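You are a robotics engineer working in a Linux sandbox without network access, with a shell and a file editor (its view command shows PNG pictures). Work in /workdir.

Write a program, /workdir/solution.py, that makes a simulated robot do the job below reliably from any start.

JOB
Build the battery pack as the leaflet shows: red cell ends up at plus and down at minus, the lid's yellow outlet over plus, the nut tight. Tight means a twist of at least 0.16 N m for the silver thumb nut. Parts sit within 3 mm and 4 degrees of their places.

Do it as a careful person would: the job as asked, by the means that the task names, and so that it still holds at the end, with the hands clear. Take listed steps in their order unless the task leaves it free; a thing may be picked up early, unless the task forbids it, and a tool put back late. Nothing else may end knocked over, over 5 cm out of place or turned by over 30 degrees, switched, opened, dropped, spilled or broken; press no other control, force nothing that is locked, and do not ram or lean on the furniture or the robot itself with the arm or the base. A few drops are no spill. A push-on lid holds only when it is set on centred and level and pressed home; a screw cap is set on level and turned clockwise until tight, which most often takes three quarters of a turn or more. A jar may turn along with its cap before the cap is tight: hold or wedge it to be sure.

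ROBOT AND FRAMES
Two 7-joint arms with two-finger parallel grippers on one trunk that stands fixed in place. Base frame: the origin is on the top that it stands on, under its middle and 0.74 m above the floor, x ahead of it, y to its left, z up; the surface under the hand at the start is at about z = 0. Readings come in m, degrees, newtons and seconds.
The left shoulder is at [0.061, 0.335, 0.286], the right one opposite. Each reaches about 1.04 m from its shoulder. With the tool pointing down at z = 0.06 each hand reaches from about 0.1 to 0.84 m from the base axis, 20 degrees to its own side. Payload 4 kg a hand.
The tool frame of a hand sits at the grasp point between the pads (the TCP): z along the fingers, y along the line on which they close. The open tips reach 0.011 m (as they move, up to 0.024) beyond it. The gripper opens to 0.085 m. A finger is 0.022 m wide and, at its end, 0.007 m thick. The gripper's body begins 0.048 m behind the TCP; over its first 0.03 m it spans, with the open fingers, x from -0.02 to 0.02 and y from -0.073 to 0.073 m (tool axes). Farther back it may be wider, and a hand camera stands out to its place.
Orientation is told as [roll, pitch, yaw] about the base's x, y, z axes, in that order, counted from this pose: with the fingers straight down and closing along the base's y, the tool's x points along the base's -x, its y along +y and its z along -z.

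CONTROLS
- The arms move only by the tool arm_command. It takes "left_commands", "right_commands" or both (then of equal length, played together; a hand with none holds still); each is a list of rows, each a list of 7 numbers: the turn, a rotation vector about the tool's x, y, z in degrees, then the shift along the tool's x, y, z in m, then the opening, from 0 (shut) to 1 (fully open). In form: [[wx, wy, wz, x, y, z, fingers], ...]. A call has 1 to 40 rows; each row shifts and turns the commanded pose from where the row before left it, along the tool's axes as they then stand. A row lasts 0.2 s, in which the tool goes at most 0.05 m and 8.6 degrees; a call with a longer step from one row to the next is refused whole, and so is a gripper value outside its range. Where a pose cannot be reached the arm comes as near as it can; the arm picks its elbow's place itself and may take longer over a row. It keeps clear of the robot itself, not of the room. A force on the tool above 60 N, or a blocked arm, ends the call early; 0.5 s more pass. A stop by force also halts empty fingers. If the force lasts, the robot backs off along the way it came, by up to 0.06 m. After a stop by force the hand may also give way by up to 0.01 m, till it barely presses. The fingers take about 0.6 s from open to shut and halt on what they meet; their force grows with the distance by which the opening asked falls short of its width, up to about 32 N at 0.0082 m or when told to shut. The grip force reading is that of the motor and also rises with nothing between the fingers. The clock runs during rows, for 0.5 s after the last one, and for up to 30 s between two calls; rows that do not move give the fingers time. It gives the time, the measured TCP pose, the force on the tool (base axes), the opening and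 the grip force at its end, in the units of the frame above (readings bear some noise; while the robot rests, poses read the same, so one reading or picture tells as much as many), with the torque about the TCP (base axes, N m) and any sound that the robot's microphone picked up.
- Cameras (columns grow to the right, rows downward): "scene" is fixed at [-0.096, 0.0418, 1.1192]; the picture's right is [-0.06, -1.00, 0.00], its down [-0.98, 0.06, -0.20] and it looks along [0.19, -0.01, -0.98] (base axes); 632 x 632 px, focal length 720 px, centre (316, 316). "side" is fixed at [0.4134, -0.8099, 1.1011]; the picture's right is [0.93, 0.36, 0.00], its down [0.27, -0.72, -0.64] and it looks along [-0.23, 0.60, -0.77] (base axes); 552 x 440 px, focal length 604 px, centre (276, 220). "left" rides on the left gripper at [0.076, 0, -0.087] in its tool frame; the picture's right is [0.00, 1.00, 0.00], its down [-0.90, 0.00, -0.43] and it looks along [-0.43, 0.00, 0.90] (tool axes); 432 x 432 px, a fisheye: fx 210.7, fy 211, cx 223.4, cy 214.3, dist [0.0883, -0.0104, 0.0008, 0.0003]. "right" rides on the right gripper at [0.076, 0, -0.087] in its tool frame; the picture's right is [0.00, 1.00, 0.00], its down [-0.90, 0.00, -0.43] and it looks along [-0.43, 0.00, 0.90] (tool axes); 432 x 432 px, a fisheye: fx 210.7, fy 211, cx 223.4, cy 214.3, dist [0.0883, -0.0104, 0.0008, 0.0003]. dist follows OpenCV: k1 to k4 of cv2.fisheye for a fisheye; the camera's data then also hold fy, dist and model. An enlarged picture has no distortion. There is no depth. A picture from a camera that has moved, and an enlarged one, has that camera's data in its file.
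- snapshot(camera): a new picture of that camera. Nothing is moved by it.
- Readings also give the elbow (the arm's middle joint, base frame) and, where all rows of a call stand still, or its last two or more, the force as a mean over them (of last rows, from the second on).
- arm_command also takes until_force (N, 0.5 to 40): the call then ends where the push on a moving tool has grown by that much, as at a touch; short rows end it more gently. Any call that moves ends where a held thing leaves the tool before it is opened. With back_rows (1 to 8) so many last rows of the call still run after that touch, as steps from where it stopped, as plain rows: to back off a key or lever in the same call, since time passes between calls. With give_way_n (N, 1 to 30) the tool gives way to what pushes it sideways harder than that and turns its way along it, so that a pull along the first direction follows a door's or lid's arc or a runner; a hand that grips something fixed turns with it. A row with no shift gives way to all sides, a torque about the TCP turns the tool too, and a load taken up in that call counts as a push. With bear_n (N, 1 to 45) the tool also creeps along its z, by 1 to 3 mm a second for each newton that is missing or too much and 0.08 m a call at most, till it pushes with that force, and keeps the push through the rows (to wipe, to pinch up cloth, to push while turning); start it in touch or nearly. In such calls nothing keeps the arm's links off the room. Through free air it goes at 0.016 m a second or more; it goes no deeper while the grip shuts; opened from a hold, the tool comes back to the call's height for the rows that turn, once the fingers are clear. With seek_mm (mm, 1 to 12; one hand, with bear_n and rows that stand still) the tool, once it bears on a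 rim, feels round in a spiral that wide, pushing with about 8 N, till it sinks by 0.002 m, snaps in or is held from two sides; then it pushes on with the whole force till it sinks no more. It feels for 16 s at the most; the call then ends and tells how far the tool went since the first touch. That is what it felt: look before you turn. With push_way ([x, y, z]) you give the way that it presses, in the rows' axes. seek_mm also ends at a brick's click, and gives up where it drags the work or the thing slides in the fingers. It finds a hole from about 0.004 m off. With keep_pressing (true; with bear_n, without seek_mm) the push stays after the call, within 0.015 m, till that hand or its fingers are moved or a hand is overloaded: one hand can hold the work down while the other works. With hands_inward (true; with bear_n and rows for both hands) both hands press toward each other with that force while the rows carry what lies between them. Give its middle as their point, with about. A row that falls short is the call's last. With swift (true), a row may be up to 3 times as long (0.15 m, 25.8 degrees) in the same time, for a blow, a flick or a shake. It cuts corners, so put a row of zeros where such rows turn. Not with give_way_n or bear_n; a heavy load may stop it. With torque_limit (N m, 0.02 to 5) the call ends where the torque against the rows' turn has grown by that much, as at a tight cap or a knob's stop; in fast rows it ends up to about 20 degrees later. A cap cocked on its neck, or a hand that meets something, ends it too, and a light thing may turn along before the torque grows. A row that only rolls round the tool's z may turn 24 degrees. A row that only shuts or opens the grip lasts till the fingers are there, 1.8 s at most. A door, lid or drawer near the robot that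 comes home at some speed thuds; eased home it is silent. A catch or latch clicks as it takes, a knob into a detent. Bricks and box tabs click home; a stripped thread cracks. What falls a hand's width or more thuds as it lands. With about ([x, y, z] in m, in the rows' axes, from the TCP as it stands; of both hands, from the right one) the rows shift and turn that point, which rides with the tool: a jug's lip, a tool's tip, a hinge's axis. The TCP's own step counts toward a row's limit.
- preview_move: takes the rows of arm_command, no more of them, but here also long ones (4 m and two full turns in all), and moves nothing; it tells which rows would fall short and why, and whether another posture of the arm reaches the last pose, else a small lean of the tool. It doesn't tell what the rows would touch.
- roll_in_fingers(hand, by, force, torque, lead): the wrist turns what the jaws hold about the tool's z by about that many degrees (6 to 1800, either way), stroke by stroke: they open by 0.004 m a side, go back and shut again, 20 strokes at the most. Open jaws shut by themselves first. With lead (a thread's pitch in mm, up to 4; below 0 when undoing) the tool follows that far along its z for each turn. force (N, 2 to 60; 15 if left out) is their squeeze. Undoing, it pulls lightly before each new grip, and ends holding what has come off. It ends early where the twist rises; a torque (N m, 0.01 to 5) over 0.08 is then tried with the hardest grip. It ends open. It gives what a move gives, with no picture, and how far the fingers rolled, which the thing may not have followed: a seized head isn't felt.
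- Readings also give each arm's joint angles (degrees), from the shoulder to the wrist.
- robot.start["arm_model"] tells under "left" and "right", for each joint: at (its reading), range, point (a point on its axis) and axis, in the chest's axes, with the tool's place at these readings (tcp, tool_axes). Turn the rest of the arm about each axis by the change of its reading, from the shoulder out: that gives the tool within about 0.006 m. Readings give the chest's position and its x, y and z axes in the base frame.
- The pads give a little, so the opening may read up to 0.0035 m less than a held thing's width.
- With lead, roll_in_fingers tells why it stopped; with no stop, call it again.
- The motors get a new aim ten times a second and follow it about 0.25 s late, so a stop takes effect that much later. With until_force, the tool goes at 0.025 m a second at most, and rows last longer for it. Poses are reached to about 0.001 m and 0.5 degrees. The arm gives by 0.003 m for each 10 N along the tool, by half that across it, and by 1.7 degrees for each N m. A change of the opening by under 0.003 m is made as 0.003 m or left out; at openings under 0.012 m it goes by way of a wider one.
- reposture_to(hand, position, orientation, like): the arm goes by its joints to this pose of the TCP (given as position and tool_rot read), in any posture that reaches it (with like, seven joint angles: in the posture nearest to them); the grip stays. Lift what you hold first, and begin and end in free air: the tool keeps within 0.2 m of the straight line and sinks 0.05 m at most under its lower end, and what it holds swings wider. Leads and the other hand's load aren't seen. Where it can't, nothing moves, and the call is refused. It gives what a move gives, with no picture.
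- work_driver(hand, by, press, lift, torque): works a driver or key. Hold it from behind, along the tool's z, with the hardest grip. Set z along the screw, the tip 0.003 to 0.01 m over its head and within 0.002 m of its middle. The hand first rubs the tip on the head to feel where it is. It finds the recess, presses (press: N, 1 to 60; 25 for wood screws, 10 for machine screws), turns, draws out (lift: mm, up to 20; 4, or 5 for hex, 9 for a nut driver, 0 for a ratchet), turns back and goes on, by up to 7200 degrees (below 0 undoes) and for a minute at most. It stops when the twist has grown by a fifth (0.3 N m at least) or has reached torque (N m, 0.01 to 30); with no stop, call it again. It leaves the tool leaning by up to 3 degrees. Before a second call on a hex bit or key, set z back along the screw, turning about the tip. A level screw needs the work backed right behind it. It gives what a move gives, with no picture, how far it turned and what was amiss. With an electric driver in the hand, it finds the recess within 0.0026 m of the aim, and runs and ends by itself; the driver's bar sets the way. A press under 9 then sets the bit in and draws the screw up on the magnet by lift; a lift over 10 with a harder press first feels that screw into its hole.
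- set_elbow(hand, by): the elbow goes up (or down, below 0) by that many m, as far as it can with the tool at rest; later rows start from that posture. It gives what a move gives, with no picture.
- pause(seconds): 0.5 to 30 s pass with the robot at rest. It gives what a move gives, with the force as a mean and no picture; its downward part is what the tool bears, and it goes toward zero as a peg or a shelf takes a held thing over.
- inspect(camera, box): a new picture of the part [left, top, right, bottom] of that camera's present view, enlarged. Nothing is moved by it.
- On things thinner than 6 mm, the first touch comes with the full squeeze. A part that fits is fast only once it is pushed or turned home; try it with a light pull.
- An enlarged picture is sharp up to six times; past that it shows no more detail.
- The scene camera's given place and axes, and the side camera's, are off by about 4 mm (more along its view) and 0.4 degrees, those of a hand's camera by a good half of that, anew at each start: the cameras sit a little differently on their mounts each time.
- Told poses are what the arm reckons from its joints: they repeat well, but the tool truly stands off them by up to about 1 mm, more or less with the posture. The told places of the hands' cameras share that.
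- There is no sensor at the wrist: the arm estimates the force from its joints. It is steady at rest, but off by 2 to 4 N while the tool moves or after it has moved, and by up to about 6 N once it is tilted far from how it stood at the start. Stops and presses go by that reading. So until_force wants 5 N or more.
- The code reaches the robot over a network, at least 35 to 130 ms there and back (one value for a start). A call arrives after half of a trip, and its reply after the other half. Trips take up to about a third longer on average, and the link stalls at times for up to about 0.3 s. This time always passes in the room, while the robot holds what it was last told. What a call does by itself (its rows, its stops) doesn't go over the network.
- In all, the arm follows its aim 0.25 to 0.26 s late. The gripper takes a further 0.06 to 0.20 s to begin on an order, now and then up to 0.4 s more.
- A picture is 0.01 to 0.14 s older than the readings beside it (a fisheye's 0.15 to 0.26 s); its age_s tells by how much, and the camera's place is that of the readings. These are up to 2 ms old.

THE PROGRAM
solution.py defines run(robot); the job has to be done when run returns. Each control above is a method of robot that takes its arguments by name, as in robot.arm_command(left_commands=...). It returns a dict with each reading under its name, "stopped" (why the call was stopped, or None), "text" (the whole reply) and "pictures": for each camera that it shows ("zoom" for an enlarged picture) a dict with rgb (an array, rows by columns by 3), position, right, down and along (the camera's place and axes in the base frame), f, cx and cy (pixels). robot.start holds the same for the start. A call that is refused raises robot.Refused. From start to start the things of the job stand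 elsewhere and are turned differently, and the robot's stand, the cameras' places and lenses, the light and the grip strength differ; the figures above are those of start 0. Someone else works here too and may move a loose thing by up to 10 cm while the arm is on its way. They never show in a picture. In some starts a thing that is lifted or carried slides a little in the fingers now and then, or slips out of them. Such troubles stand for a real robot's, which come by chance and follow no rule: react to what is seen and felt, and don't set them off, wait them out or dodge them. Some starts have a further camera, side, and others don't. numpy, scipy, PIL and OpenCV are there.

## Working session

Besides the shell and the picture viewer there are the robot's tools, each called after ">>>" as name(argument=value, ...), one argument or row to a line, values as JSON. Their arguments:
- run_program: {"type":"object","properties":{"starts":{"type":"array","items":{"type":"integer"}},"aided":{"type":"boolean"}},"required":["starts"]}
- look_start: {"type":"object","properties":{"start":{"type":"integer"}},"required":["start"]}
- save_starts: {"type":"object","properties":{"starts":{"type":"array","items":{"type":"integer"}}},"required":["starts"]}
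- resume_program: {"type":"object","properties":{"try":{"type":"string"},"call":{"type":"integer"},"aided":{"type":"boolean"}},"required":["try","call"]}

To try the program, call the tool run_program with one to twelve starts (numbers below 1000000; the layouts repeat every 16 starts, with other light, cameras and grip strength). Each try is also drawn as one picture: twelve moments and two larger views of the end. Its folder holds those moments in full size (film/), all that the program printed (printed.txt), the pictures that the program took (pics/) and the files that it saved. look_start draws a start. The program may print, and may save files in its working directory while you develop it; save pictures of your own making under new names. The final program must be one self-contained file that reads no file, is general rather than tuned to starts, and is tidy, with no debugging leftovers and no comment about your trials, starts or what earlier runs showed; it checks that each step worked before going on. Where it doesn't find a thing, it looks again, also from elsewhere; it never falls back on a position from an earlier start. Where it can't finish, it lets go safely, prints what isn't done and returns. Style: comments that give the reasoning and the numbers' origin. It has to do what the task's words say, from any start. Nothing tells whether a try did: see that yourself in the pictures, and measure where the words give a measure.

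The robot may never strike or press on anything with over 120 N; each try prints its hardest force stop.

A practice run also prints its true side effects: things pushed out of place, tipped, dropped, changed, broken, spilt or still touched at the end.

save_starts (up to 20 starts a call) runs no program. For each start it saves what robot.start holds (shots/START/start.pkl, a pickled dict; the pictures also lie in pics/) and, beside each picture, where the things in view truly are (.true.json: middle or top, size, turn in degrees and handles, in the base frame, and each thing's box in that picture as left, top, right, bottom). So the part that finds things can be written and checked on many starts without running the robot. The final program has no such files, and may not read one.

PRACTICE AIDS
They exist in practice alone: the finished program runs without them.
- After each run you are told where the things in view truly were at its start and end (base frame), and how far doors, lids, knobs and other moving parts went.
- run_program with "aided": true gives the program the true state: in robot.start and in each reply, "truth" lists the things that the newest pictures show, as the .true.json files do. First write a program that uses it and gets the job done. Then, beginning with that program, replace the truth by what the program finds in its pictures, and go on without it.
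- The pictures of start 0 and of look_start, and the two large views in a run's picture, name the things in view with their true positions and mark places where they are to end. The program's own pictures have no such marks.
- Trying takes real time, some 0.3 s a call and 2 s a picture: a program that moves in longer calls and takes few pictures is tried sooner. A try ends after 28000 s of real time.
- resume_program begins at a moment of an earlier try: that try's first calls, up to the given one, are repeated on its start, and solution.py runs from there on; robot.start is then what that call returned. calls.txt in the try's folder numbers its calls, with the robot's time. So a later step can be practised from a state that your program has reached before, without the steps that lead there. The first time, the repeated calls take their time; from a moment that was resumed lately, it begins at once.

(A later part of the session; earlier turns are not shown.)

```bash
cd /workdir; cat dev/src/40_bench.py dev/src/50_plan.py
```

```text
# --------------------------------------------------------------------- bench

PARTS = (CELL, SPACER, LID, NUT)
THREAD = 0.006   # the nut is set on this far above its seat
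PITCH = 0.001    # of the 6 mm post's thread

# Where each part ends, in the shell's frame, whose x points to the outer plus.
SEATS = [Thing(CELL, pose([x, 0, 0.009], resting(Z if k % 2 == 0 else -Z)), floor=SHELL_TOP)
         for k, x in enumerate(HOLES)]
SEATS += [Thing(SPACER, pose(0.0275 * Z)), Thing(LID, pose(0.045 * Z)), Thing(NUT, pose(0.0625 * Z))]

# The robot's own foot, the plate on it, its pole, the arms' bases and the room that their shoulders need.
ROBOT_SOLIDS = [(np.eye(4), (-0.052, -0.052, 0), (0.052, 0.052, 0.09), True),
                (np.eye(4), (-0.09, -0.02, 0.085), (0.08, 0.02, 0.106), False),
                (np.eye(4), (-0.03, -0.03, 0), (0.03, 0.03, 0.6), True)]
ROBOT_SOLIDS += [(pose([0.06, y, 0]), (-radius, -radius, low), (radius, radius, high), True)
                 for y in (0.335, -0.335) for radius, low, high in ((0.06, 0, 0.35), (0.08, 0.2, 0.5))]


def seated_at(seat, shell):
    return Thing(seat.model, shell.pose @ seat.pose, floor=seat.floor)


class Bench:
    """What is believed to be where."""

    def __init__(self):
        self.shell, self.rack, self.leaflets = None, None, []
        self.loose = []     # parts that are not yet in the pack, with their matches as weights
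        self.filled = []    # seats
        self.mirages = []   # matches that a closer look did not bear out
        self.stalls = 0     # tries since a seat was last filled
        self.random = np.random.default_rng(0)

    def whim(self):
        """A chance cost that grows while nothing comes of the tries, so that they differ."""
        return 3 * max(0, self.stalls - 2) * self.random.random()

    def due(self):
        """The kind of part that goes in next, in the leaflet's order."""
        return next((model for model in PARTS if self.open_seats(model)), None)

    def open_seats(self, model):
        return [seat for seat in SEATS if seat.model is model and seat not in self.filled]

    def candidates(self, model):
        """As many of the best matches as there are parts missing."""
        things = sorted((thing for thing in self.loose if thing.model is model), key=lambda t: -t.match)
        return things[:len(self.open_seats(model))]

    def is_complete(self):
        return bool(self.rack and self.leaflets) and all(
            len(self.candidates(model)) == len(self.open_seats(model)) for model in PARTS)

    def room(self, without=None):
        things = [self.rack, *self.leaflets, *itertools.chain(*map(self.candidates, PARTS))]
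        solids = list(ROBOT_SOLIDS)
        if self.shell:
            things += [self.shell] + [seated_at(seat, self.shell) for seat in self.filled]
            foot = pose(-SHELL_TOP * Z) @ self.shell.pose
            solids += [(foot, (-0.078, -0.026, 0), (0.078, 0.026, SHELL_FOOT), False),   # the plate
                       (foot, (-0.061, -0.019, 0), (0.061, 0.019, 0.012), False),        # its rim
                       (foot, (-0.005, -0.005, 0), (0.005, 0.005, POST_TOP), True)]
        if not self.leaflets:   # till one is seen, it may stand anywhere beyond the work
            front = self.shell.place[0] + 0.2 if self.shell else 0.45
            solids.append((np.eye(4), (front + 0.05, -2, 0), (2, 2, 0.27), False))
        return Room(solids + [solid(thing) for thing in things if thing and thing is not without])

    def supports(self):
        """What a part may lie on or stand in: (thing, height of its top, depth of its holes)."""
        supports = [(self.shell, SHELL_TOP, 0.026)] + [(self.rack, RACK_TOP, 0.024)] * bool(self.rack)
        if len(self.filled) >= 4:
            top = 0.086 if len(self.filled) >= 6 else 0.078
            supports[0] = (self.shell, top, 0)
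        return supports

    def is_plausible(self, thing, view):
        """Whether a match is in the work area and is no drawing, nor a glint on another thing."""
        x, y = thing.place[:2] - self.shell.place[:2]
        if abs(y) > 0.5 or not -0.4 < x < 0.4:
            return False
        if thing.model is not self.due() and inside(self.shell, thing.place):   # it cannot have fallen there yet
            return False
        seated = [seated_at(seat, self.shell) for seat in self.filled]
        if any(other.model is thing.model and clash(thing, other) for other in seated):
            return False
        covers = list(self.leaflets)
        if thing.model is NUT:
            covers += [other for other in self.loose + seated if other.model is CELL]
        sight = thing.place + np.outer(np.arange(0, 0.4, 0.005), unit(view.eye - thing.place))
        return not covers or Room([solid(cover) for cover in covers]).distance(sight).min() > 0.004

    def note_leaflets(self, view):
        found = [thing for thing in detect_leaflets(view, self.shell) if thing.match > LEAFLET.least]
        self.leaflets = distinct(self.leaflets + found)

    def note(self, view, close=False):
        """Takes in and returns the parts that the view shows; what it should show and doesn't loses weight."""
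        seen = []
        racks = detect(view, RACK, expected=[self.rack.place] if self.rack else [], most=0 if close else 8)
        for rack in racks[:1]:
            whole = view.shows(carried(rack.pose, corners(RACK.low, RACK.high))).mean() > 0.8
            if rack.match > RACK.least and whole and self.is_plausible(rack, view):
                self.rack = rack
        for model in PARTS:
            if not self.open_seats(model):
                continue
            known = [thing for thing in self.loose if thing.model is model and view.shows(thing.place)[0]]
            found = detect(view, model, self.supports(), [thing.place for thing in known], most=5 if close else 10)
            for thing in found:
                if not close and any(mirage.model is model and clash(thing, mirage) for mirage in self.mirages):
                    thing.match /= 2
            found = [thing for thing in found if thing.match > model.least and self.is_plausible(thing, view)]
            for thing in known:
                thing.match *= 0.25 if close and view.shows(spine(thing)).all() else 0.75
            self.loose = [thing for thing in self.loose if thing.match > 0.25 and not any(
                thing.model is model and clash(thing, new) for new in found)] + found
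            seen += found
        return seen

    def forget(self, thing):
        self.loose = [other for other in self.loose if other is not thing]


# ------------------------------------------------------------------ planning
# A plan is one grip and the place to which it takes the part. The hand may
# lean about the line on which it closes, so one plan can turn a part by a
# quarter turn: gripped leaning one way, set down leaning the other.

LEANS = (0, 6, -6, 12, -12, 18, -18, 25, -25, 35, -35, 45, -45, 55, -55, 65, -65)
SIDE_GAP = 0.006   # between pad and part before the grip


@dataclasses.dataclass(eq=False)
class Plan:
    arm: Arm
    part: Thing
    grip: np.ndarray      # the tool's pose in the part's frame
    width: float
    up: np.ndarray        # the part's direction that is to point up
    moves_left: int       # after this one; 0 if this one seats the part
    seat: Thing = None
    place: np.ndarray = None   # where the part's origin is to go
    across: float = 0.0        # the bearing of the tool's y there
    cost: float = 0.0

    @property
    def tool(self):
        return self.part.pose @ self.grip

    @property
    def opening(self):
        return min(self.width + 2 * SIDE_GAP, FULL_OPENING)

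    @property
    def load(self):
        return Thing(self.part.model, inv(self.grip))

    def release(self, load):
        """The tool's pose that brings the load, as it sits in the fingers, to its place."""
        rotation = resting(load.pose[:3, :3] @ self.up)
        rotation = turn(Z, self.across - bearing(rotation[:, 1])) @ rotation
        return pose(self.place - rotation @ load.place, rotation)


def seat_ups(seat):
    return [Z, -Z] if seat.model is SPACER else [seat.up]


def turns_needed(model, up, seats):
    """Quarter turns from resting with `up` up to the way that a seat takes it."""
    best = max(up @ wanted for seat in seats for wanted in seat_ups(seat))
    # A bar is too long to be gripped by its ends, so from its side it goes by way of its end.
    on_side = not model.is_round and abs(up[1]) > 0.7
    return 0 if best > 0.85 else 2 if best < -0.5 or on_side else 1


def rest_height(model, up):
    if model.is_round and abs(up[2]) < 0.5:
        return model.high[0]
    return -(corners(model.low, model.high) @ up).min()


def holds(part):
    """Ways to pinch the part: (cost, closing direction, width, point between the pads)."""
    model, size = part.model, part.model.high - part.model.low
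    if model.is_round:
        level = unit(np.cross(Z, part.up + 1e-6 * X))
        points = [(0, 0.0)]
        if model is CELL:   # near its top, if it stands, so that the fingers stay out of its hole
            points = [(0, 0.016 * np.sign(part.up[2]))] if abs(part.up[2]) > 0.7 else [(0, 0.0), (1, 0.018), (1, -0.018)]
        ways = [(cost, axis, size[0], z * Z) for cost, z in points
                for axis in turn(Z, np.arange(0.0, 180, 15)) @ level]
        ways.append((2, Z, size[2], (model.low + model.high) / 2))
    else:
        ways = [(40 * abs(x), Y, size[1], x * X) for x in (0, 0.02, -0.02, 0.04, -0.04)]
        ways += [(40 * abs(x), Z, -2 * model.low[2], x * X) for x in (0, 0.02, -0.02)]
    return [(cost + 8 * abs(axis @ part.up), axis, *rest) for cost, axis, *rest in ways if abs(axis @ part.up) < 0.35]


def shallower(grip, width, up, height):
    """The grip slid up along its pads till the fingertips clear a surface `height` under the part's origin."""
    tips = [(x, y, tip_length(width)) for x in (-PAD_HALF, PAD_HALF) for y in (-width / 2 - 0.013, width / 2 + 0.013)]
    way = up - grip[:3, 1] * (grip[:3, 1] @ up)
    return shifted(grip, max(0, 0.002 - height - (carried(grip, tips) @ up).min()) * way / (way @ up))


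def grips(part, seats):
    """All grips that get the part on, or at least elsewhere: (cost, grip, width, up, moves left)."""
    model = part.model
    turns = turns_needed(model, part.up, seats)
    underside = min(part.place[2], -(model.edges[:, :3] @ part.up).min()) if part.floor < 0 else 1.0
    for cost, axis, width, point in holds(part):
        if not model.is_round:
            ups = [up for up in (*np.eye(3), *-np.eye(3)) if abs(up @ axis) < 0.1]
        elif axis is Z:
            ups = [unit(part.up * [1, 1, 0])]
        else:
            ups = [Z, -Z, np.cross(axis, Z), np.cross(Z, axis)]
        ups = [(up, turns_needed(model, up, seats)) for up in ups]
        ups = [(up, left) for up, left in ups if left < turns or (left == turns and up @ part.up > 0.7)]
        down = unit(axis * (part.up @ axis) - part.up)
        for lean, z in zip(LEANS, turn(axis, np.array(LEANS, float)) @ down):
            for (up, left), y in itertools.product(ups, (axis, -axis)):
                end_lean = angle(z, -up)
                if end_lean > 66:
                    continue
                # The tips pass 12 mm beyond the point, or as far as the table lets them.
                grip = pose(point + (0.012 - tip_length(width)) * z, np.c_[np.cross(y, z), y, z])
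                grip = shallower(shallower(grip, width, part.up, underside), width, up, rest_height(model, up))
                x, _, depth = carried(inv(grip), point)
                hold = min(PAD_HALF - abs(x), tip_length(width) - depth)
                if hold < -0.002:
                    continue
                price = cost + (lean ** 2 + end_lean ** 2) / 900 + (abs(lean) + end_lean) / 20
                price += 800 * max(0, 0.003 - hold)
                yield price + 30 * (left + 1), grip, width, up, left + 1
                if left == 0 and model is not NUT and end_lean < 26:
                    yield price, grip, width, up, 0
                elif left == 0 and end_lean < 1:
                    # The wrist turns the nut, so it must be held straight, and
                    # high enough for the tips to stay off the lid.
                    yield price, shallower(grip, width, up, rest_height(model, up) - 0.003), width, up, 0


def cramped(clearance):
    """A cost for passing close to other things; infinite where there is no room."""
    return np.inf if clearance < 0 else 4 * max(0, 1 - clearance / 0.012) ** 2


def pose_cost(arm, tool, room, opening):
    """The cost of going down to this pose; infinite if the hand cannot."""
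    above = shifted(tool, 0.11 * Z)
    cost = arm.strain(tool) + arm.strain(above) / 4
    if cost < np.inf and abs(arm.posture(tool) - arm.posture(above)).max() > 90:   # the wrist would flip on the way
        return np.inf
    for lift in (0, 0.025, 0.05):
        if cost < np.inf:
            cost += cramped(room.clearance(shifted(tool, lift * Z), hand_skin(round(opening, 3)))) / (1 + 80 * lift)
    return cost


def aimed_at(point, distance, arm, yaw):
    """Poses of the hand that point at the point from above, at any yaw, upright or leaning in the arm's plane."""
    sideways = unit(np.cross(Z, point - arm.shoulder))
    return [tool_pose(point, yaw + spin, lean * sideways) @ pose(-distance * Z)
            for spin, lean in itertools.product(range(0, 360, 30), (0, 15, -15, 30, -30, 45))]


def free_spots(arm, bench, room, model):
    """Points on the bare table, in easy reach and well away from everything, the best first."""
    x, y, _ = bench.shell.place
    spots = np.array([(a, b, 0.0) for a in np.arange(x - 0.16, x + 0.2, 0.02) for b in np.arange(y - 0.3, y + 0.31, 0.02)])
    space = np.minimum(room.distance(spots + 0.003 * Z), room.distance(spots + 0.09 * Z))
    radius = norm((spots - arm.shoulder)[:, :2], axis=1)
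    cost = 60 * np.maximum(0, 0.11 - space) + 3 * norm(spots - bench.shell.place, axis=1) + 8 * abs(radius - 0.45)
    cost += 30 * np.maximum(0, 0.2 - spots[:, 0])   # close to the robot a leaning hand finds no room
    cost += [bench.whim() for _ in spots]
    chosen = []
    for i in np.argsort(cost):
        if (space[i] > model.high[0] + 0.03 and 0.28 < radius[i] < 0.66 and spots[i, 0] > 0.08
                and all(norm(spots[i] - spot) > 0.05 for _, spot in chosen)):
            chosen.append((cost[i], spots[i]))
    return chosen[:8]


def endings(plan, load, bench, room, spots, most):
    """The plan with the best few places to which it can take the load, each with the cost of that ending."""
    arm, model = plan.arm, load.model
    if plan.moves_left:
        places = [(cost, None, spot + rest_height(model, plan.up) * Z, across)
                  for cost, spot in spots for across in range(0, 360, 30)]
    else:
        # The fingers only find room on either side of the row.
        row = bearing(arm.shell.pose[:3, 0])
        places = [(0, seat, carried(arm.shell.pose, seat.place) + THREAD * (model is NUT) * Z, row + side)
                  for seat in bench.open_seats(model) if any(up @ plan.up > 0.9 for up in seat_ups(seat))
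                  for side in (range(0, 360, 30) if model is NUT else (90, -90))]
    found = []
    for cost, seat, place, across in places:
        if len(found) == most and cost > found[-1].cost:
            break
        ending = dataclasses.replace(plan, seat=seat, place=place, across=across)
        tool = ending.release(load)
        if seat and model is LID and (tool @ load.pose)[:3, 0] @ arm.shell.pose[:3, 0] < 0:
            continue
        if seat and model is NUT:   # leave the wrist room to turn clockwise
            cost += abs(arm.twist(tool) - 70) / 15
        ending.cost = cost + pose_cost(arm, tool, room, plan.opening)
        if ending.cost < np.inf:
            found = sorted(found + [ending], key=lambda other: other.cost)[:most]
    return found


def plans(part, arms, bench):
    """Plans for the part, the best first. `arms` gives a cost for each arm that may be used.

    Only the plan at the head of the queue is checked for room and given its
    ending; it then queues again with its full cost.
    """
    room, itself = bench.room(without=part), Room([solid(part)])
    spots = {arm: free_spots(arm, bench, room, part.model) for arm in arms}
    tickets, queue, tried = itertools.count(), [], 0
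    for cost, *details in grips(part, bench.open_seats(part.model)):
        queue += [(cost + price + bench.whim(), next(tickets), Plan(arm, part, *details)) for arm, price in arms.items()]
    heapq.heapify(queue)
    while queue and tried < 400:
        cost, _, plan = heapq.heappop(queue)
        if plan.place is not None:
            yield dataclasses.replace(plan, cost=cost)
            continue
        cost += pose_cost(plan.arm, plan.tool, room, plan.opening)
        if cost == np.inf or itself.distance(carried(plan.tool, BODY_SKIN[:, :3])).min() < 0.004:
            continue
        tried += plan.moves_left > 0
        for ending in endings(plan, plan.load, bench, room, spots[plan.arm], 2):
            heapq.heappush(queue, (cost + ending.cost, next(tickets), ending))


def outlook(plan, load, arms, bench):
    """The cost of an ending on the table together with that of the best plan from there on."""
    part = Thing(load.model, plan.release(load) @ load.pose)
    sequel = next(plans(part, dict.fromkeys(arms, 0), bench), None)
    return plan.cost + (sequel.cost if sequel else 1000)


def is_feasible(plan, bench):
    """Whether there is a way to the grip and on to its ending, and the robot agrees with both poses."""
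    arm, room = plan.arm, bench.room(without=plan.part)
    hand = hand_skin(round(plan.opening, 3))
    outline = np.vstack([hand, load_skin(plan.load)])
    goals = plan.tool, plan.release(plan.load)
    start, end = (arm.hover(goal, room, outline) for goal in goals)
    other_arm = arm.surroundings(room)[1]
    return (min(other_arm.clearance(tool, hand) for tool in (*goals, start, end)) > 0.01
            and arm.way_to(arm.hover(plan.tool, room, hand), room, hand)
            and arm.route(Stop(start, arm.posture(start)), end, room, outline)
            and all(map(arm.can_reach, goals)))


def drags(part, arm, bench):
    """Strokes of the shut fingers, on the part's top, that draw it 5 cm into the open: (cost, arm, start, shift)."""
    room = bench.room(without=part)
    body = carried(part.pose, skin((part.model.low, part.model.high), 0.01, 0)[:, :3])

    def confinement(shift):
        gaps = [room.distance(body + share * shift).min() for share in (0, 0.3, 0.6, 1)]
        radius = norm((part.place + shift - arm.shoulder)[:2])
        return 100 * (min(gaps) < gaps[0] - 0.002) - 200 * min(gaps[-1], 0.05) + 30 * abs(radius - 0.45) + bench.whim()

    shifts = sorted(((confinement(shift), shift) for shift in 0.05 * around(12)), key=lambda pair: pair[0])[:3]
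    for start in aimed_at(part.place + 0.006 * Z, tip_length(0), arm, 0):
        cost = pose_cost(arm, start, room, 0) + angle(start[:3, 2], -Z) / 10
        for price, shift in shifts if cost < np.inf else []:
            yield cost + price + pose_cost(arm, shifted(start, shift), room, 0), arm, start, shift
```

```bash
cd /workdir; cat dev/src/20_vision.py
```

```text
# -------------------------------------------------------------------- vision


def over(value, level, width):
    """A soft test of value > level."""
    return np.clip((value - level) / width + 0.5, 0, 1)


def colour_maps(rgb):
    """How well each pixel agrees with each of COLOURS.

    The log ratios u = red / green and v = blue / green hardly change with the
    light. They are near (1.2, -0.1) for red, (0.65, -0.65) orange, (-0.7, -0.6)
    green, (-0.6, 0.3) the spacer, (-0.2, 0.1) the mat, (0.1, -1.2) yellow and
    (0.15, -0.3) wood; the limits lie about halfway between neighbours. Glare
    pales red and blue, so their limits ease as the pixel gets brighter.
    """
    red, green, blue = np.moveaxis(np.log(rgb + 10), -1, 0)
    u, v, level = red - green, blue - green, rgb.max(axis=-1)
    neutral = over(v - u, -0.26, 0.14) * over(u - v, -0.2, 0.14) * over(u + v, -0.25, 0.2) * over(-u, -0.25, 0.2)
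    maps = dict(
        red=over(u + (level - 180).clip(0) / 250, 0.5, 0.3) * over(u + 1.8 * v, 0.15, 0.4),
        green=over(-u, 0.2, 0.2) * over(-v, 0.15, 0.2),
        blue=over(v - u + (level - 130).clip(-25) / 220, 0.62, 0.25) * over(v - u, 0.3, 0.15) * over(v, 0.08, 0.1),
        yellow=over(-v, 0.65, 0.3) * over(-u, -0.32, 0.15) * over(u, -0.15, 0.1) * over(level, 90, 40),
        orange=over(u, 0.42, 0.15) * over(-u - 1.8 * v, -0.15, 0.4),
        black=over(-level, -90, 50),
        grey=neutral * over(-level, -175, 50),   # the black lid, also in glare
        silver=neutral * over(level, 85, 50),
        white=neutral * over(level, 125, 60),
        wood=over(u - v, 0.25, 0.14) * over(-u, -0.45, 0.15) * over(u, 0.02, 0.08))
    return np.stack([maps[name] for name in COLOURS]).astype(np.float32)


def blurred(image, sigma):
    return cv2.GaussianBlur(image, (0, 0), sigma)


def camera_frame(picture):
    axes = np.array([picture["right"], picture["down"], picture["along"]]).T
    return pose(picture["position"], Rotation.from_matrix(axes).as_matrix())


class View:
    """A pinhole picture and its camera; `focus` is the point whose distance sets the scale."""

    def __init__(self, picture, focus, mount=np.eye(4), gains=(1, 1, 1), blinds=()):
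        self.rgb, self.focus = np.float32(picture["rgb"]) * np.float32(gains), np.asarray(focus, float)
        self.frame = camera_frame(picture) @ mount
        self.lens = np.array([[picture["f"], 0, picture["cx"]], [0, picture["f"], picture["cy"]], [0, 0, 1]])
        self.eye = self.frame[:3, 3]
        self.pixel = (self.focus - self.eye) @ self.frame[:3, 2] / picture["f"]   # metres
        self.tones = blurred(np.log(self.rgb + 25), 0.8)
        # Pixels that the robot itself covers, and those at the border, tell nothing.
        self.shown = np.zeros(self.rgb.shape[:2], np.uint8)
        self.shown[2:-2, 2:-2] = 1
        self.layers = {}
        for points in blinds:
            self.hide(points)

    def hide(self, points):
        """Leaves out what lies behind the convex body with these corners."""
        cv2.fillConvexPoly(self.shown, cv2.convexHull(self.project(points).astype(np.int32)), 0)
        self.layers.clear()

    def matrix(self, mount=np.eye(4)):
        return self.lens @ inv(self.frame @ mount)[:3]

    def project(self, points, mount=np.eye(4)):
        matrix = self.matrix(mount)
        image = np.atleast_2d(points) @ matrix[:, :3].T + matrix[:, 3]
        return image[:, :2] / np.maximum(image[:, 2:], 0.005)

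    def shows(self, points):
        height, width = self.shown.shape
        u, v = np.rint(np.clip(self.project(points), 0, [width - 1, height - 1])).astype(int).T
        return self.shown[v, u] > 0

    def at_height(self, pixel, z):
        ray = self.frame[:3, :3] @ inv(self.lens) @ [*pixel, 1]
        return self.eye + ray * (z - self.eye[2]) / min(ray[2], -1e-3)

    def match(self, thing):
        return self.layer(thing.model.grain).rate(thing.model, thing.pose[None], thing.floor)[0]

    def colour(self, name, points):
        layer = self.layer(0.001)
        index, _ = layer.locate(layer.matrix[None], points)
        return layer.colours[COLOURS.index(name)].take(index).mean()

    def balance(self, shell):
        """The gains that make the shell's top the slightly warm white that it is."""
        spots = SHELL.spots[SHELL.spots[:, 7] == COLOURS.index("white"), :3]
        pixels = np.float32(self.project(carried(shell.pose, spots)))
        samples = cv2.remap(self.rgb, pixels[None], None, cv2.INTER_NEAREST)[0]
        white = samples[samples[:, 2] >= np.median(samples[:, 2])].mean(0) + 1
        return np.clip(np.array([1.02, 1, 0.95]) * white[1] / white, 0.85, 1.18)

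    def layer(self, grain, smear=0.0):
        """The colour maps and the edge field, at `grain` metres a pixel if the picture is finer."""
        if (grain, smear) not in self.layers:
            self.layers[grain, smear] = Layer(self, min(1.0, self.pixel / grain), smear)
        return self.layers[grain, smear]


class Layer:
    """A view made ready for rating many poses at once."""

    def __init__(self, view, scale, smear):
        size = max(8, round(view.rgb.shape[1] * scale)), max(8, round(view.rgb.shape[0] * scale))
        rgb = cv2.resize(view.rgb, size, interpolation=cv2.INTER_AREA)
        sx, sy = size[0] / view.rgb.shape[1], size[1] / view.rgb.shape[0]
        self.shrink = np.array([[sx, 0, (sx - 1) / 2], [0, sy, (sy - 1) / 2], [0, 0, 1]])
        self.matrix, self.eye, self.size = self.shrink @ view.matrix(), view.eye, size
        self.pixel = view.pixel / sx
        self.shown = cv2.resize(view.shown, size, interpolation=cv2.INTER_NEAREST).astype(np.float32)
        self.shown[[0, -1]] = self.shown[:, [0, -1]] = 0
        self.colours = colour_maps(rgb)
        # Edges are kept as vectors of twice their angle, so that either polarity
        # counts alike, and level off with contrast, so that faint ones count too.
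        tones = blurred(np.log(rgb + 25), 0.6)
        gx, gy = (cv2.Sobel(tones, cv2.CV_32F, *order, scale=1 / 8) for order in ((1, 0), (0, 1)))
        field = np.stack([(gy * gy - gx * gx).mean(-1), (-2 * gx * gy).mean(-1)])
        self.field = field / ((gx * gx + gy * gy).mean(-1) + 0.035 ** 2)
        if smear:
            sigma = smear / self.pixel
            self.colours = np.stack([blurred(plane, sigma) for plane in self.colours])
            self.field = np.stack([blurred(plane, sigma) for plane in self.field]) * float(np.hypot(1, sigma / 1.5))

    def locate(self, matrices, points):
        """Flat pixel indices of the points under each matrix, and their homogeneous places."""
        image = matrices[..., :3] @ points.T + matrices[..., 3:]
        depth = np.maximum(image[:, 2], 0.005)
        u = np.clip(image[:, 0] / depth + 0.5, 0, self.size[0] - 1).astype(np.intp)
        v = np.clip(image[:, 1] / depth + 0.5, 0, self.size[1] - 1).astype(np.intp)
        return v * self.size[0] + u, image

    def rate(self, model, poses, floor=-1.0, thin=1):
        """Agreement, 0 to 1, of the model's colours and edges with the picture at each pose."""
        poses = facing(model, poses, self.eye).astype(np.float32)
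        matrices = self.matrix.astype(np.float32) @ poses
        eye = np.einsum("nji,nj->ni", poses[:, :3, :3], self.eye.astype(np.float32) - poses[:, :3, 3])

        def frontal(points, normals):
            return (eye @ normals.T - (points * normals).sum(1)) / norm(eye, axis=1, keepdims=True)

        def mean(points, index, weight, value):
            # What is hidden is mostly forgiven, up to about half of the whole.
            weight = weight * (poses[:, 2, :3] @ points.T + poses[:, 2, 3:] > floor)
            seen = weight * self.shown.take(index)
            whole = weight.sum(1) + 1e-12
            return (seen * value).sum(1) / np.maximum(0.75 * seen.sum(1) + 0.25 * whole, 0.65 * whole)

        spots = model.spots[::thin].astype(np.float32)
        index, _ = self.locate(matrices, spots[:, :3])
        value = self.colours.take(index + spots[:, 7].astype(np.intp) * self.shown.size)
        cosine = np.maximum(frontal(spots[:, :3], spots[:, 3:6]), 0)
        weight = spots[:, 6] * cosine
        if model is NUT:   # polished metal is only sure to be bright where it mirrors the ceiling
            up = poses[:, 2, :3]
            rising = 2 * cosine * (up @ spots[:, 3:6].T) - (up * unit(eye)).sum(1, keepdims=True)
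            weight = weight * np.clip(0.5 + 2 * rising, 0.1, 1)
        colour = mean(spots[:, :3], index, weight, value)

        edges = model.edges[::thin].astype(np.float32)
        points = edges[:, :3]
        index, image = self.locate(matrices, points)
        along = matrices[..., :3] @ edges[:, 3:6].T
        du, dv = ((along[:, i] * image[:, 2] - image[:, i] * along[:, 2]) for i in (0, 1))
        length = du * du + dv * dv + 1e-12
        value = (self.field[0].take(index) * (du * du - dv * dv) + self.field[1].take(index) * 2 * du * dv) / length
        one, other = frontal(points, edges[:, 6:9]) > 0, frontal(points, edges[:, 9:12]) > 0
        # On the outline, where only one face shows, the model's colour has to end.
        beyond, _ = self.locate(matrices, points + model.spacing * unit(edges[:, 6:9] + edges[:, 9:12]))
        value = value - 0.7 * (one != other) * self.colours[COLOURS.index(model.keys[0])].take(beyond)
        outline = mean(points, index, (one | other) * edges[:, 12] * np.sqrt(length), value)
        return colour * (0.2 + 0.8 * outline)

    def seeds(self, model, most):
        """Pixels of the view at which the model's key colours stand out on its scale."""
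        key = self.colours[[COLOURS.index(name) for name in model.keys]].max(0) * self.shown
        size = model.high - model.low
        sigma = 0.25 * np.sqrt(size.max() * np.median(size)) / self.pixel
        contrast = blurred(key, sigma) - blurred(key, 2.5 * sigma)
        span = 2 * int(0.7 * sigma) + 3
        v, u = np.nonzero((contrast >= cv2.dilate(contrast, np.ones((span, span)))) & (contrast > 0.03))
        order = np.argsort(-contrast[v, u])[:most]
        return (np.c_[u, v, np.ones(len(u))][order] @ inv(self.shrink).T)[:, :2]


def facing(model, poses, eye):
    """The poses, with a round model rolled to face the camera."""
    if not model.is_round:
        return poses
    axis, toward = poses[..., :3, 2], eye - poses[..., :3, 3]
    side = unit(np.cross(axis, toward + 1e-7 * X))
    return pose(poses[..., :3, 3], np.stack([np.cross(side, axis), side, axis], axis=-1))


def resting(up):
    """A rotation that makes the direction `up` point up."""
    return turn(X, 180) if up[2] < -0.9999 else swing(up, Z)


def search(view, thing, spread, axes=np.eye(3), grounded=False):
    """The best pose near the thing's; `spread` is the doubt in its three shifts and turns.

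    A cloud of guesses is rated, and the next cloud is drawn more narrowly
    round the best few. In a wide search the first clouds are rated on a
    smeared copy of the picture, where a near miss still counts. A grounded
    guess is lowered till it touches the table.
    """
    model, spread = thing.model, np.array(spread, float)
    random = np.random.default_rng(0)
    any_way, wide = spread[5] >= 180, spread[0] > 0.005
    count = 200 if not spread[3:].any() else 1200 if wide and not model.is_round else 600
    guesses = random.normal(0, spread, (count, 6))
    guesses[0] = 0
    width = np.minimum(spread, 30) / 2.5
    for rank in range(7):
        poses = nudged(thing.pose, guesses, axes)
        if grounded:
            poses[:, 2, 3] = -(poses[:, 2, :3] @ model.edges[:, :3].T).min(1)
        layer = view.layer(model.grain, smear=2 * model.grain * (wide and rank < 3))
        match = layer.rate(model, poses, thing.floor, thin=3 if rank < 4 else 1)
        order = np.argsort(-match)
        if rank == 3 and match[order[0]] < 0.12:
            break
        best = guesses[order[:max(2, 20 - 4 * rank)]]
        fresh = best[random.integers(len(best), size=count // (3 if rank < 3 else 6))]
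        guesses = np.vstack([best, fresh + random.normal(0, width, fresh.shape)])
        if any_way and not model.is_round:
            # A long part also fits fairly well end for end, or a hole further along.
            slide = np.r_[poses[order[0], :2, 0], np.zeros(4)] * spread[0]
            guesses = np.vstack([guesses, best + [0, 0, 0, 0, 0, 180],
                                 best[0] + np.outer(np.linspace(-4, 4, 61), slide)])
        width = width * 0.6
    return Thing(model, poses[order[0]], match[order[0]], thing.floor)


def inside(thing, point, margin=0.0):
    """Whether the point lies over or under a level thing's outline."""
    local = carried(inv(thing.pose), point)[:2]
    return np.all(local > thing.model.low[:2] - margin) and np.all(local < thing.model.high[:2] + margin)


def distinct(things):
    """The best of each group of matches that claim the same room."""
    kept = []
    for thing in sorted(things, key=lambda t: -t.match):
        if not any(clash(thing, other) for other in kept):
            kept.append(thing)
    return kept


def spine(thing):
    """Points along a thing's longest axis."""
    size = thing.model.high - thing.model.low
    return carried(thing.pose, np.outer(np.linspace(-0.4, 0.4, 9), size * (size == size.max())))


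def clash(a, b):
    if a.model is b.model is LEAFLET:
        return apart(a.pose, b.pose) < 0.35
    gaps = norm(spine(a)[:, None] - spine(b)[None], axis=2)
    return gaps.min() < (0.017 if a.model is b.model else 0.011) or apart(a.pose, b.pose) < 0.012


def detect(view, model, supports=(), expected=(), most=12):
    """Matches of the model in the view, best first.

    Each seed is tried in every way that the model can rest, on the table and
    on or in those `supports` (thing, height of its top, depth of its holes)
    that lie under it.
    """
    size = (model.high - model.low).max()
    found = []
    layer = view.layer(model.grain)
    seeds = [*layer.seeds(model, most), *(view.project(place)[0] for place in expected)]
    if model is RACK:   # it is the colour of the table, but the cells in it stand out
        seeds += [*layer.seeds(CELL, 5)]
    if model is LID:    # shadows are as dark, but its outlet stands out
        seeds += [*layer.seeds(OUTLET, 2)]
    for pixel in seeds:
        trials = []
        for (up, height), (holder, top, depth) in itertools.product(model.rests, [(None, 0, 0), *supports]):
            sunk = model is CELL and up[2] != 0 and depth > 0
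            place = view.at_height(pixel, height + top - sunk * depth)
            if holder is None or inside(holder, place, 0.02):
                start = Thing(model, pose(place, resting(up)), floor=top if sunk else -1)
                any_way = not (model.is_round and abs(up[2]) == 1)
                trial = search(view, start, (0.15 * size, 0.15 * size, 0, 0, 0, 180 * any_way))
                if (inside(holder, trial.place) if holder else
                        not any(inside(other, trial.place, -0.003) for other, _, _ in supports)):
                    trials.append(trial)
        # From afar a nut looks much the same however it lies; the usual way goes first.
        found += sorted(trials, key=lambda t: -t.match - 0.05 * (abs(t.up[2]) > 0.99))[:1]
    return distinct(found)


def detect_leaflets(view, shell):
    """Leaflets stand behind the work and face the robot; arms and wall are as white, so no seeds."""
    (up, height), = LEAFLET.rests
    guesses = [Thing(LEAFLET, pose([shell.place[0] + 0.27, shell.place[1] + dy, height], turn(Z, -90) @ resting(up)))
               for dy in np.arange(-0.8, 0.81, 0.1)]
    return distinct([search(view, guess, (0.05, 0.05, 0, 0, 0, 8)) for guess in guesses])


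def find_edges(view, model, at, reach, floor, mount):
    """The model's visible edge points, the picture's edges within `reach` of them, and their normals."""
    points, tangents = carried(at, model.edges[:, :3]), model.edges[:, 3:6] @ at[:3, :3].T
    toward = unit(view.eye - points)
    frontal = np.maximum(*[(model.edges[:, i:i + 3] @ at[:3, :3].T * toward).sum(1) for i in (6, 9)])
    keep = ((frontal > 0.02) & (points[:, 2] > floor) & view.shows(points)
            & (norm(np.cross(tangents, toward), axis=1) > 0.15))
    if not keep.any():
        return np.empty((0, 3)), np.empty((0, 2)), np.empty((0, 2))
    pixels = view.project(points[keep], mount)
    along = unit(view.project(points[keep] + 1e-4 * tangents[keep], mount) - pixels)
    across = along[:, ::-1] * [1, -1]
    reach = max(reach / view.pixel, 1.5)
    offsets = np.arange(-reach - 1.5, reach + 1.6, 0.5)
    profile = 0
    for slide in (-1.5, 0, 1.5):
        line = (pixels + slide * along)[:, None] + offsets[:, None] * across[:, None]
        profile = profile + cv2.remap(view.tones, line.astype(np.float32), None, cv2.INTER_CUBIC) / 3
    slope, offsets = norm(profile[:, 4:] - profile[:, :-4], axis=2), offsets[2:-2]
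    # Of several edges the strong and near one is taken; a parabola gives its exact place.
    peak = (slope[:, 1:-1] >= slope[:, :-2]) & (slope[:, 1:-1] > slope[:, 2:]) & (slope[:, 1:-1] > 0.06)
    worth = peak * np.sqrt(slope[:, 1:-1]) * np.exp(-(offsets[1:-1] / reach) ** 2)
    index, rows = worth.argmax(1) + 1, np.arange(len(pixels))
    a, b, c = (slope[rows, index + i] for i in (-1, 0, 1))
    offset = offsets[index] + 0.25 * (a - c) / np.minimum(a - 2 * b + c, -1e-9)
    good = worth.max(1) > 0
    return model.edges[keep, :3][good], (pixels + offset[:, None] * across)[good], across[good]


def snugness(view, thing):
    """How many of the thing's edge points lie within about 0.25 mm of an edge in the picture."""
    at = facing(thing.model, thing.pose, view.eye)
    points, pixels, across = find_edges(view, thing.model, at, 0.0005, thing.floor, np.eye(4))
    error = ((view.project(carried(at, points)) - pixels) * across).sum(1) * view.pixel
    return np.exp(-(error / 0.00025) ** 2).sum()


def fit(thing, views, doubt, axes=np.eye(3), mount_doubt=np.zeros(6), reach=0.003, guides=()):
    """The thing moved till its edges lie on those of the pictures, and the camera's correction.

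    `doubt` tells how far it may be off in each of the three shifts and turns,
    in `axes`; `mount_doubt` the same for the camera on its mount. Where the views
    disagree at first, `guides` gives the pose at which each one shows the thing.
    """
    model, doubts = thing.model, np.r_[doubt, mount_doubt]
    free = doubts > 0
    start = facing(model, thing.pose, views[0].eye)

    def unpack(values):
        step = np.zeros(12)
        step[free] = values * doubts[free]
        return nudged(start, step[:6], axes), nudged(np.eye(4), step[6:])

    def misfit(values, found, noise):
        at, mount = unpack(values)
        parts = [values]
        for view, (points, pixels, across) in zip(views, found):
            # Edge errors are mostly shared, so that a picture counts as some 20
            # measurements; Cauchy's loss mutes the edges of other things.
            error = ((view.project(carried(at, points), mount) - pixels) * across).sum(1)
            error = error / max(noise / view.pixel, 0.4)
            parts.append(np.sign(error) * np.sqrt(np.log1p(error ** 2) * 20 / max(len(error), 20)))
        return np.concatenate(parts)

    values = np.zeros(free.sum())
    for window in np.geomspace(reach, reach / 4, 4):
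        at, mount = unpack(values)
        found = [find_edges(view, model, guide, window, thing.floor, mount)
                 for view, guide in zip(views, guides or [at] * len(views))]
        values = least_squares(misfit, values, args=(found, 0.003 if guides else window / 5), max_nfev=8).x
        guides = ()
    at, mount = unpack(values)
    return Thing(model, at, thing.match, thing.floor), mount


class Camera:
    """A fixed camera, or that of a hand."""

    def __init__(self, robot, name, blinds, arm=None):
        self.robot, self.name, self.blinds, self.arm = robot, name, blinds, arm
        self.data = robot.start["pictures"][name]
        self.frame = camera_frame(self.data)
        if arm:
            self.frame = inv(arm.tool) @ self.frame
        self.mount, self.gains = np.eye(4), np.ones(3)   # corrections, found at the shell

    def look(self, focus, half):
        """An enlarged view of what lies within `half` of the focus, or None if that is out of sight."""
        data = self.data
        x, y, z = carried(inv(self.arm.tool @ self.frame if self.arm else self.frame), focus)
        off_axis = np.arctan2(np.hypot(x, y), z)
        radius = np.tan(min(off_axis, 1.5))
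        if data.get("model") == "fisheye":
            radius = off_axis * (1 + np.polyval([*data["dist"][::-1], 0], off_axis ** 2))
        middle = np.array([data["cx"], data["cy"]]) + data["f"] * radius * unit(np.array([x, y]))
        size = np.array(data["rgb"].shape[1::-1])
        span = min(2 * data["f"] * np.arctan(half / norm([x, y, z])), size.min())
        if np.any(abs(middle - size / 2) > size / 2 + span / 4):
            return None
        corner = np.clip(middle - span / 2, 0, size - span)
        return self.enlarged([*corner, *(corner + span)], focus)

    def look_wide(self):
        """All that a fixed camera sees."""
        along = self.frame[:3, 2]
        focus = self.frame[:3, 3] - along * self.frame[2, 3] / min(along[2], -0.2)
        return self.enlarged([0, 0, *self.data["rgb"].shape[1::-1]], focus)

    def enlarged(self, box, focus):
        picture = self.robot.inspect(camera=self.name, box=[int(edge) for edge in box])["pictures"]["zoom"]
        return View(picture, focus, self.mount, self.gains, self.blinds())
```

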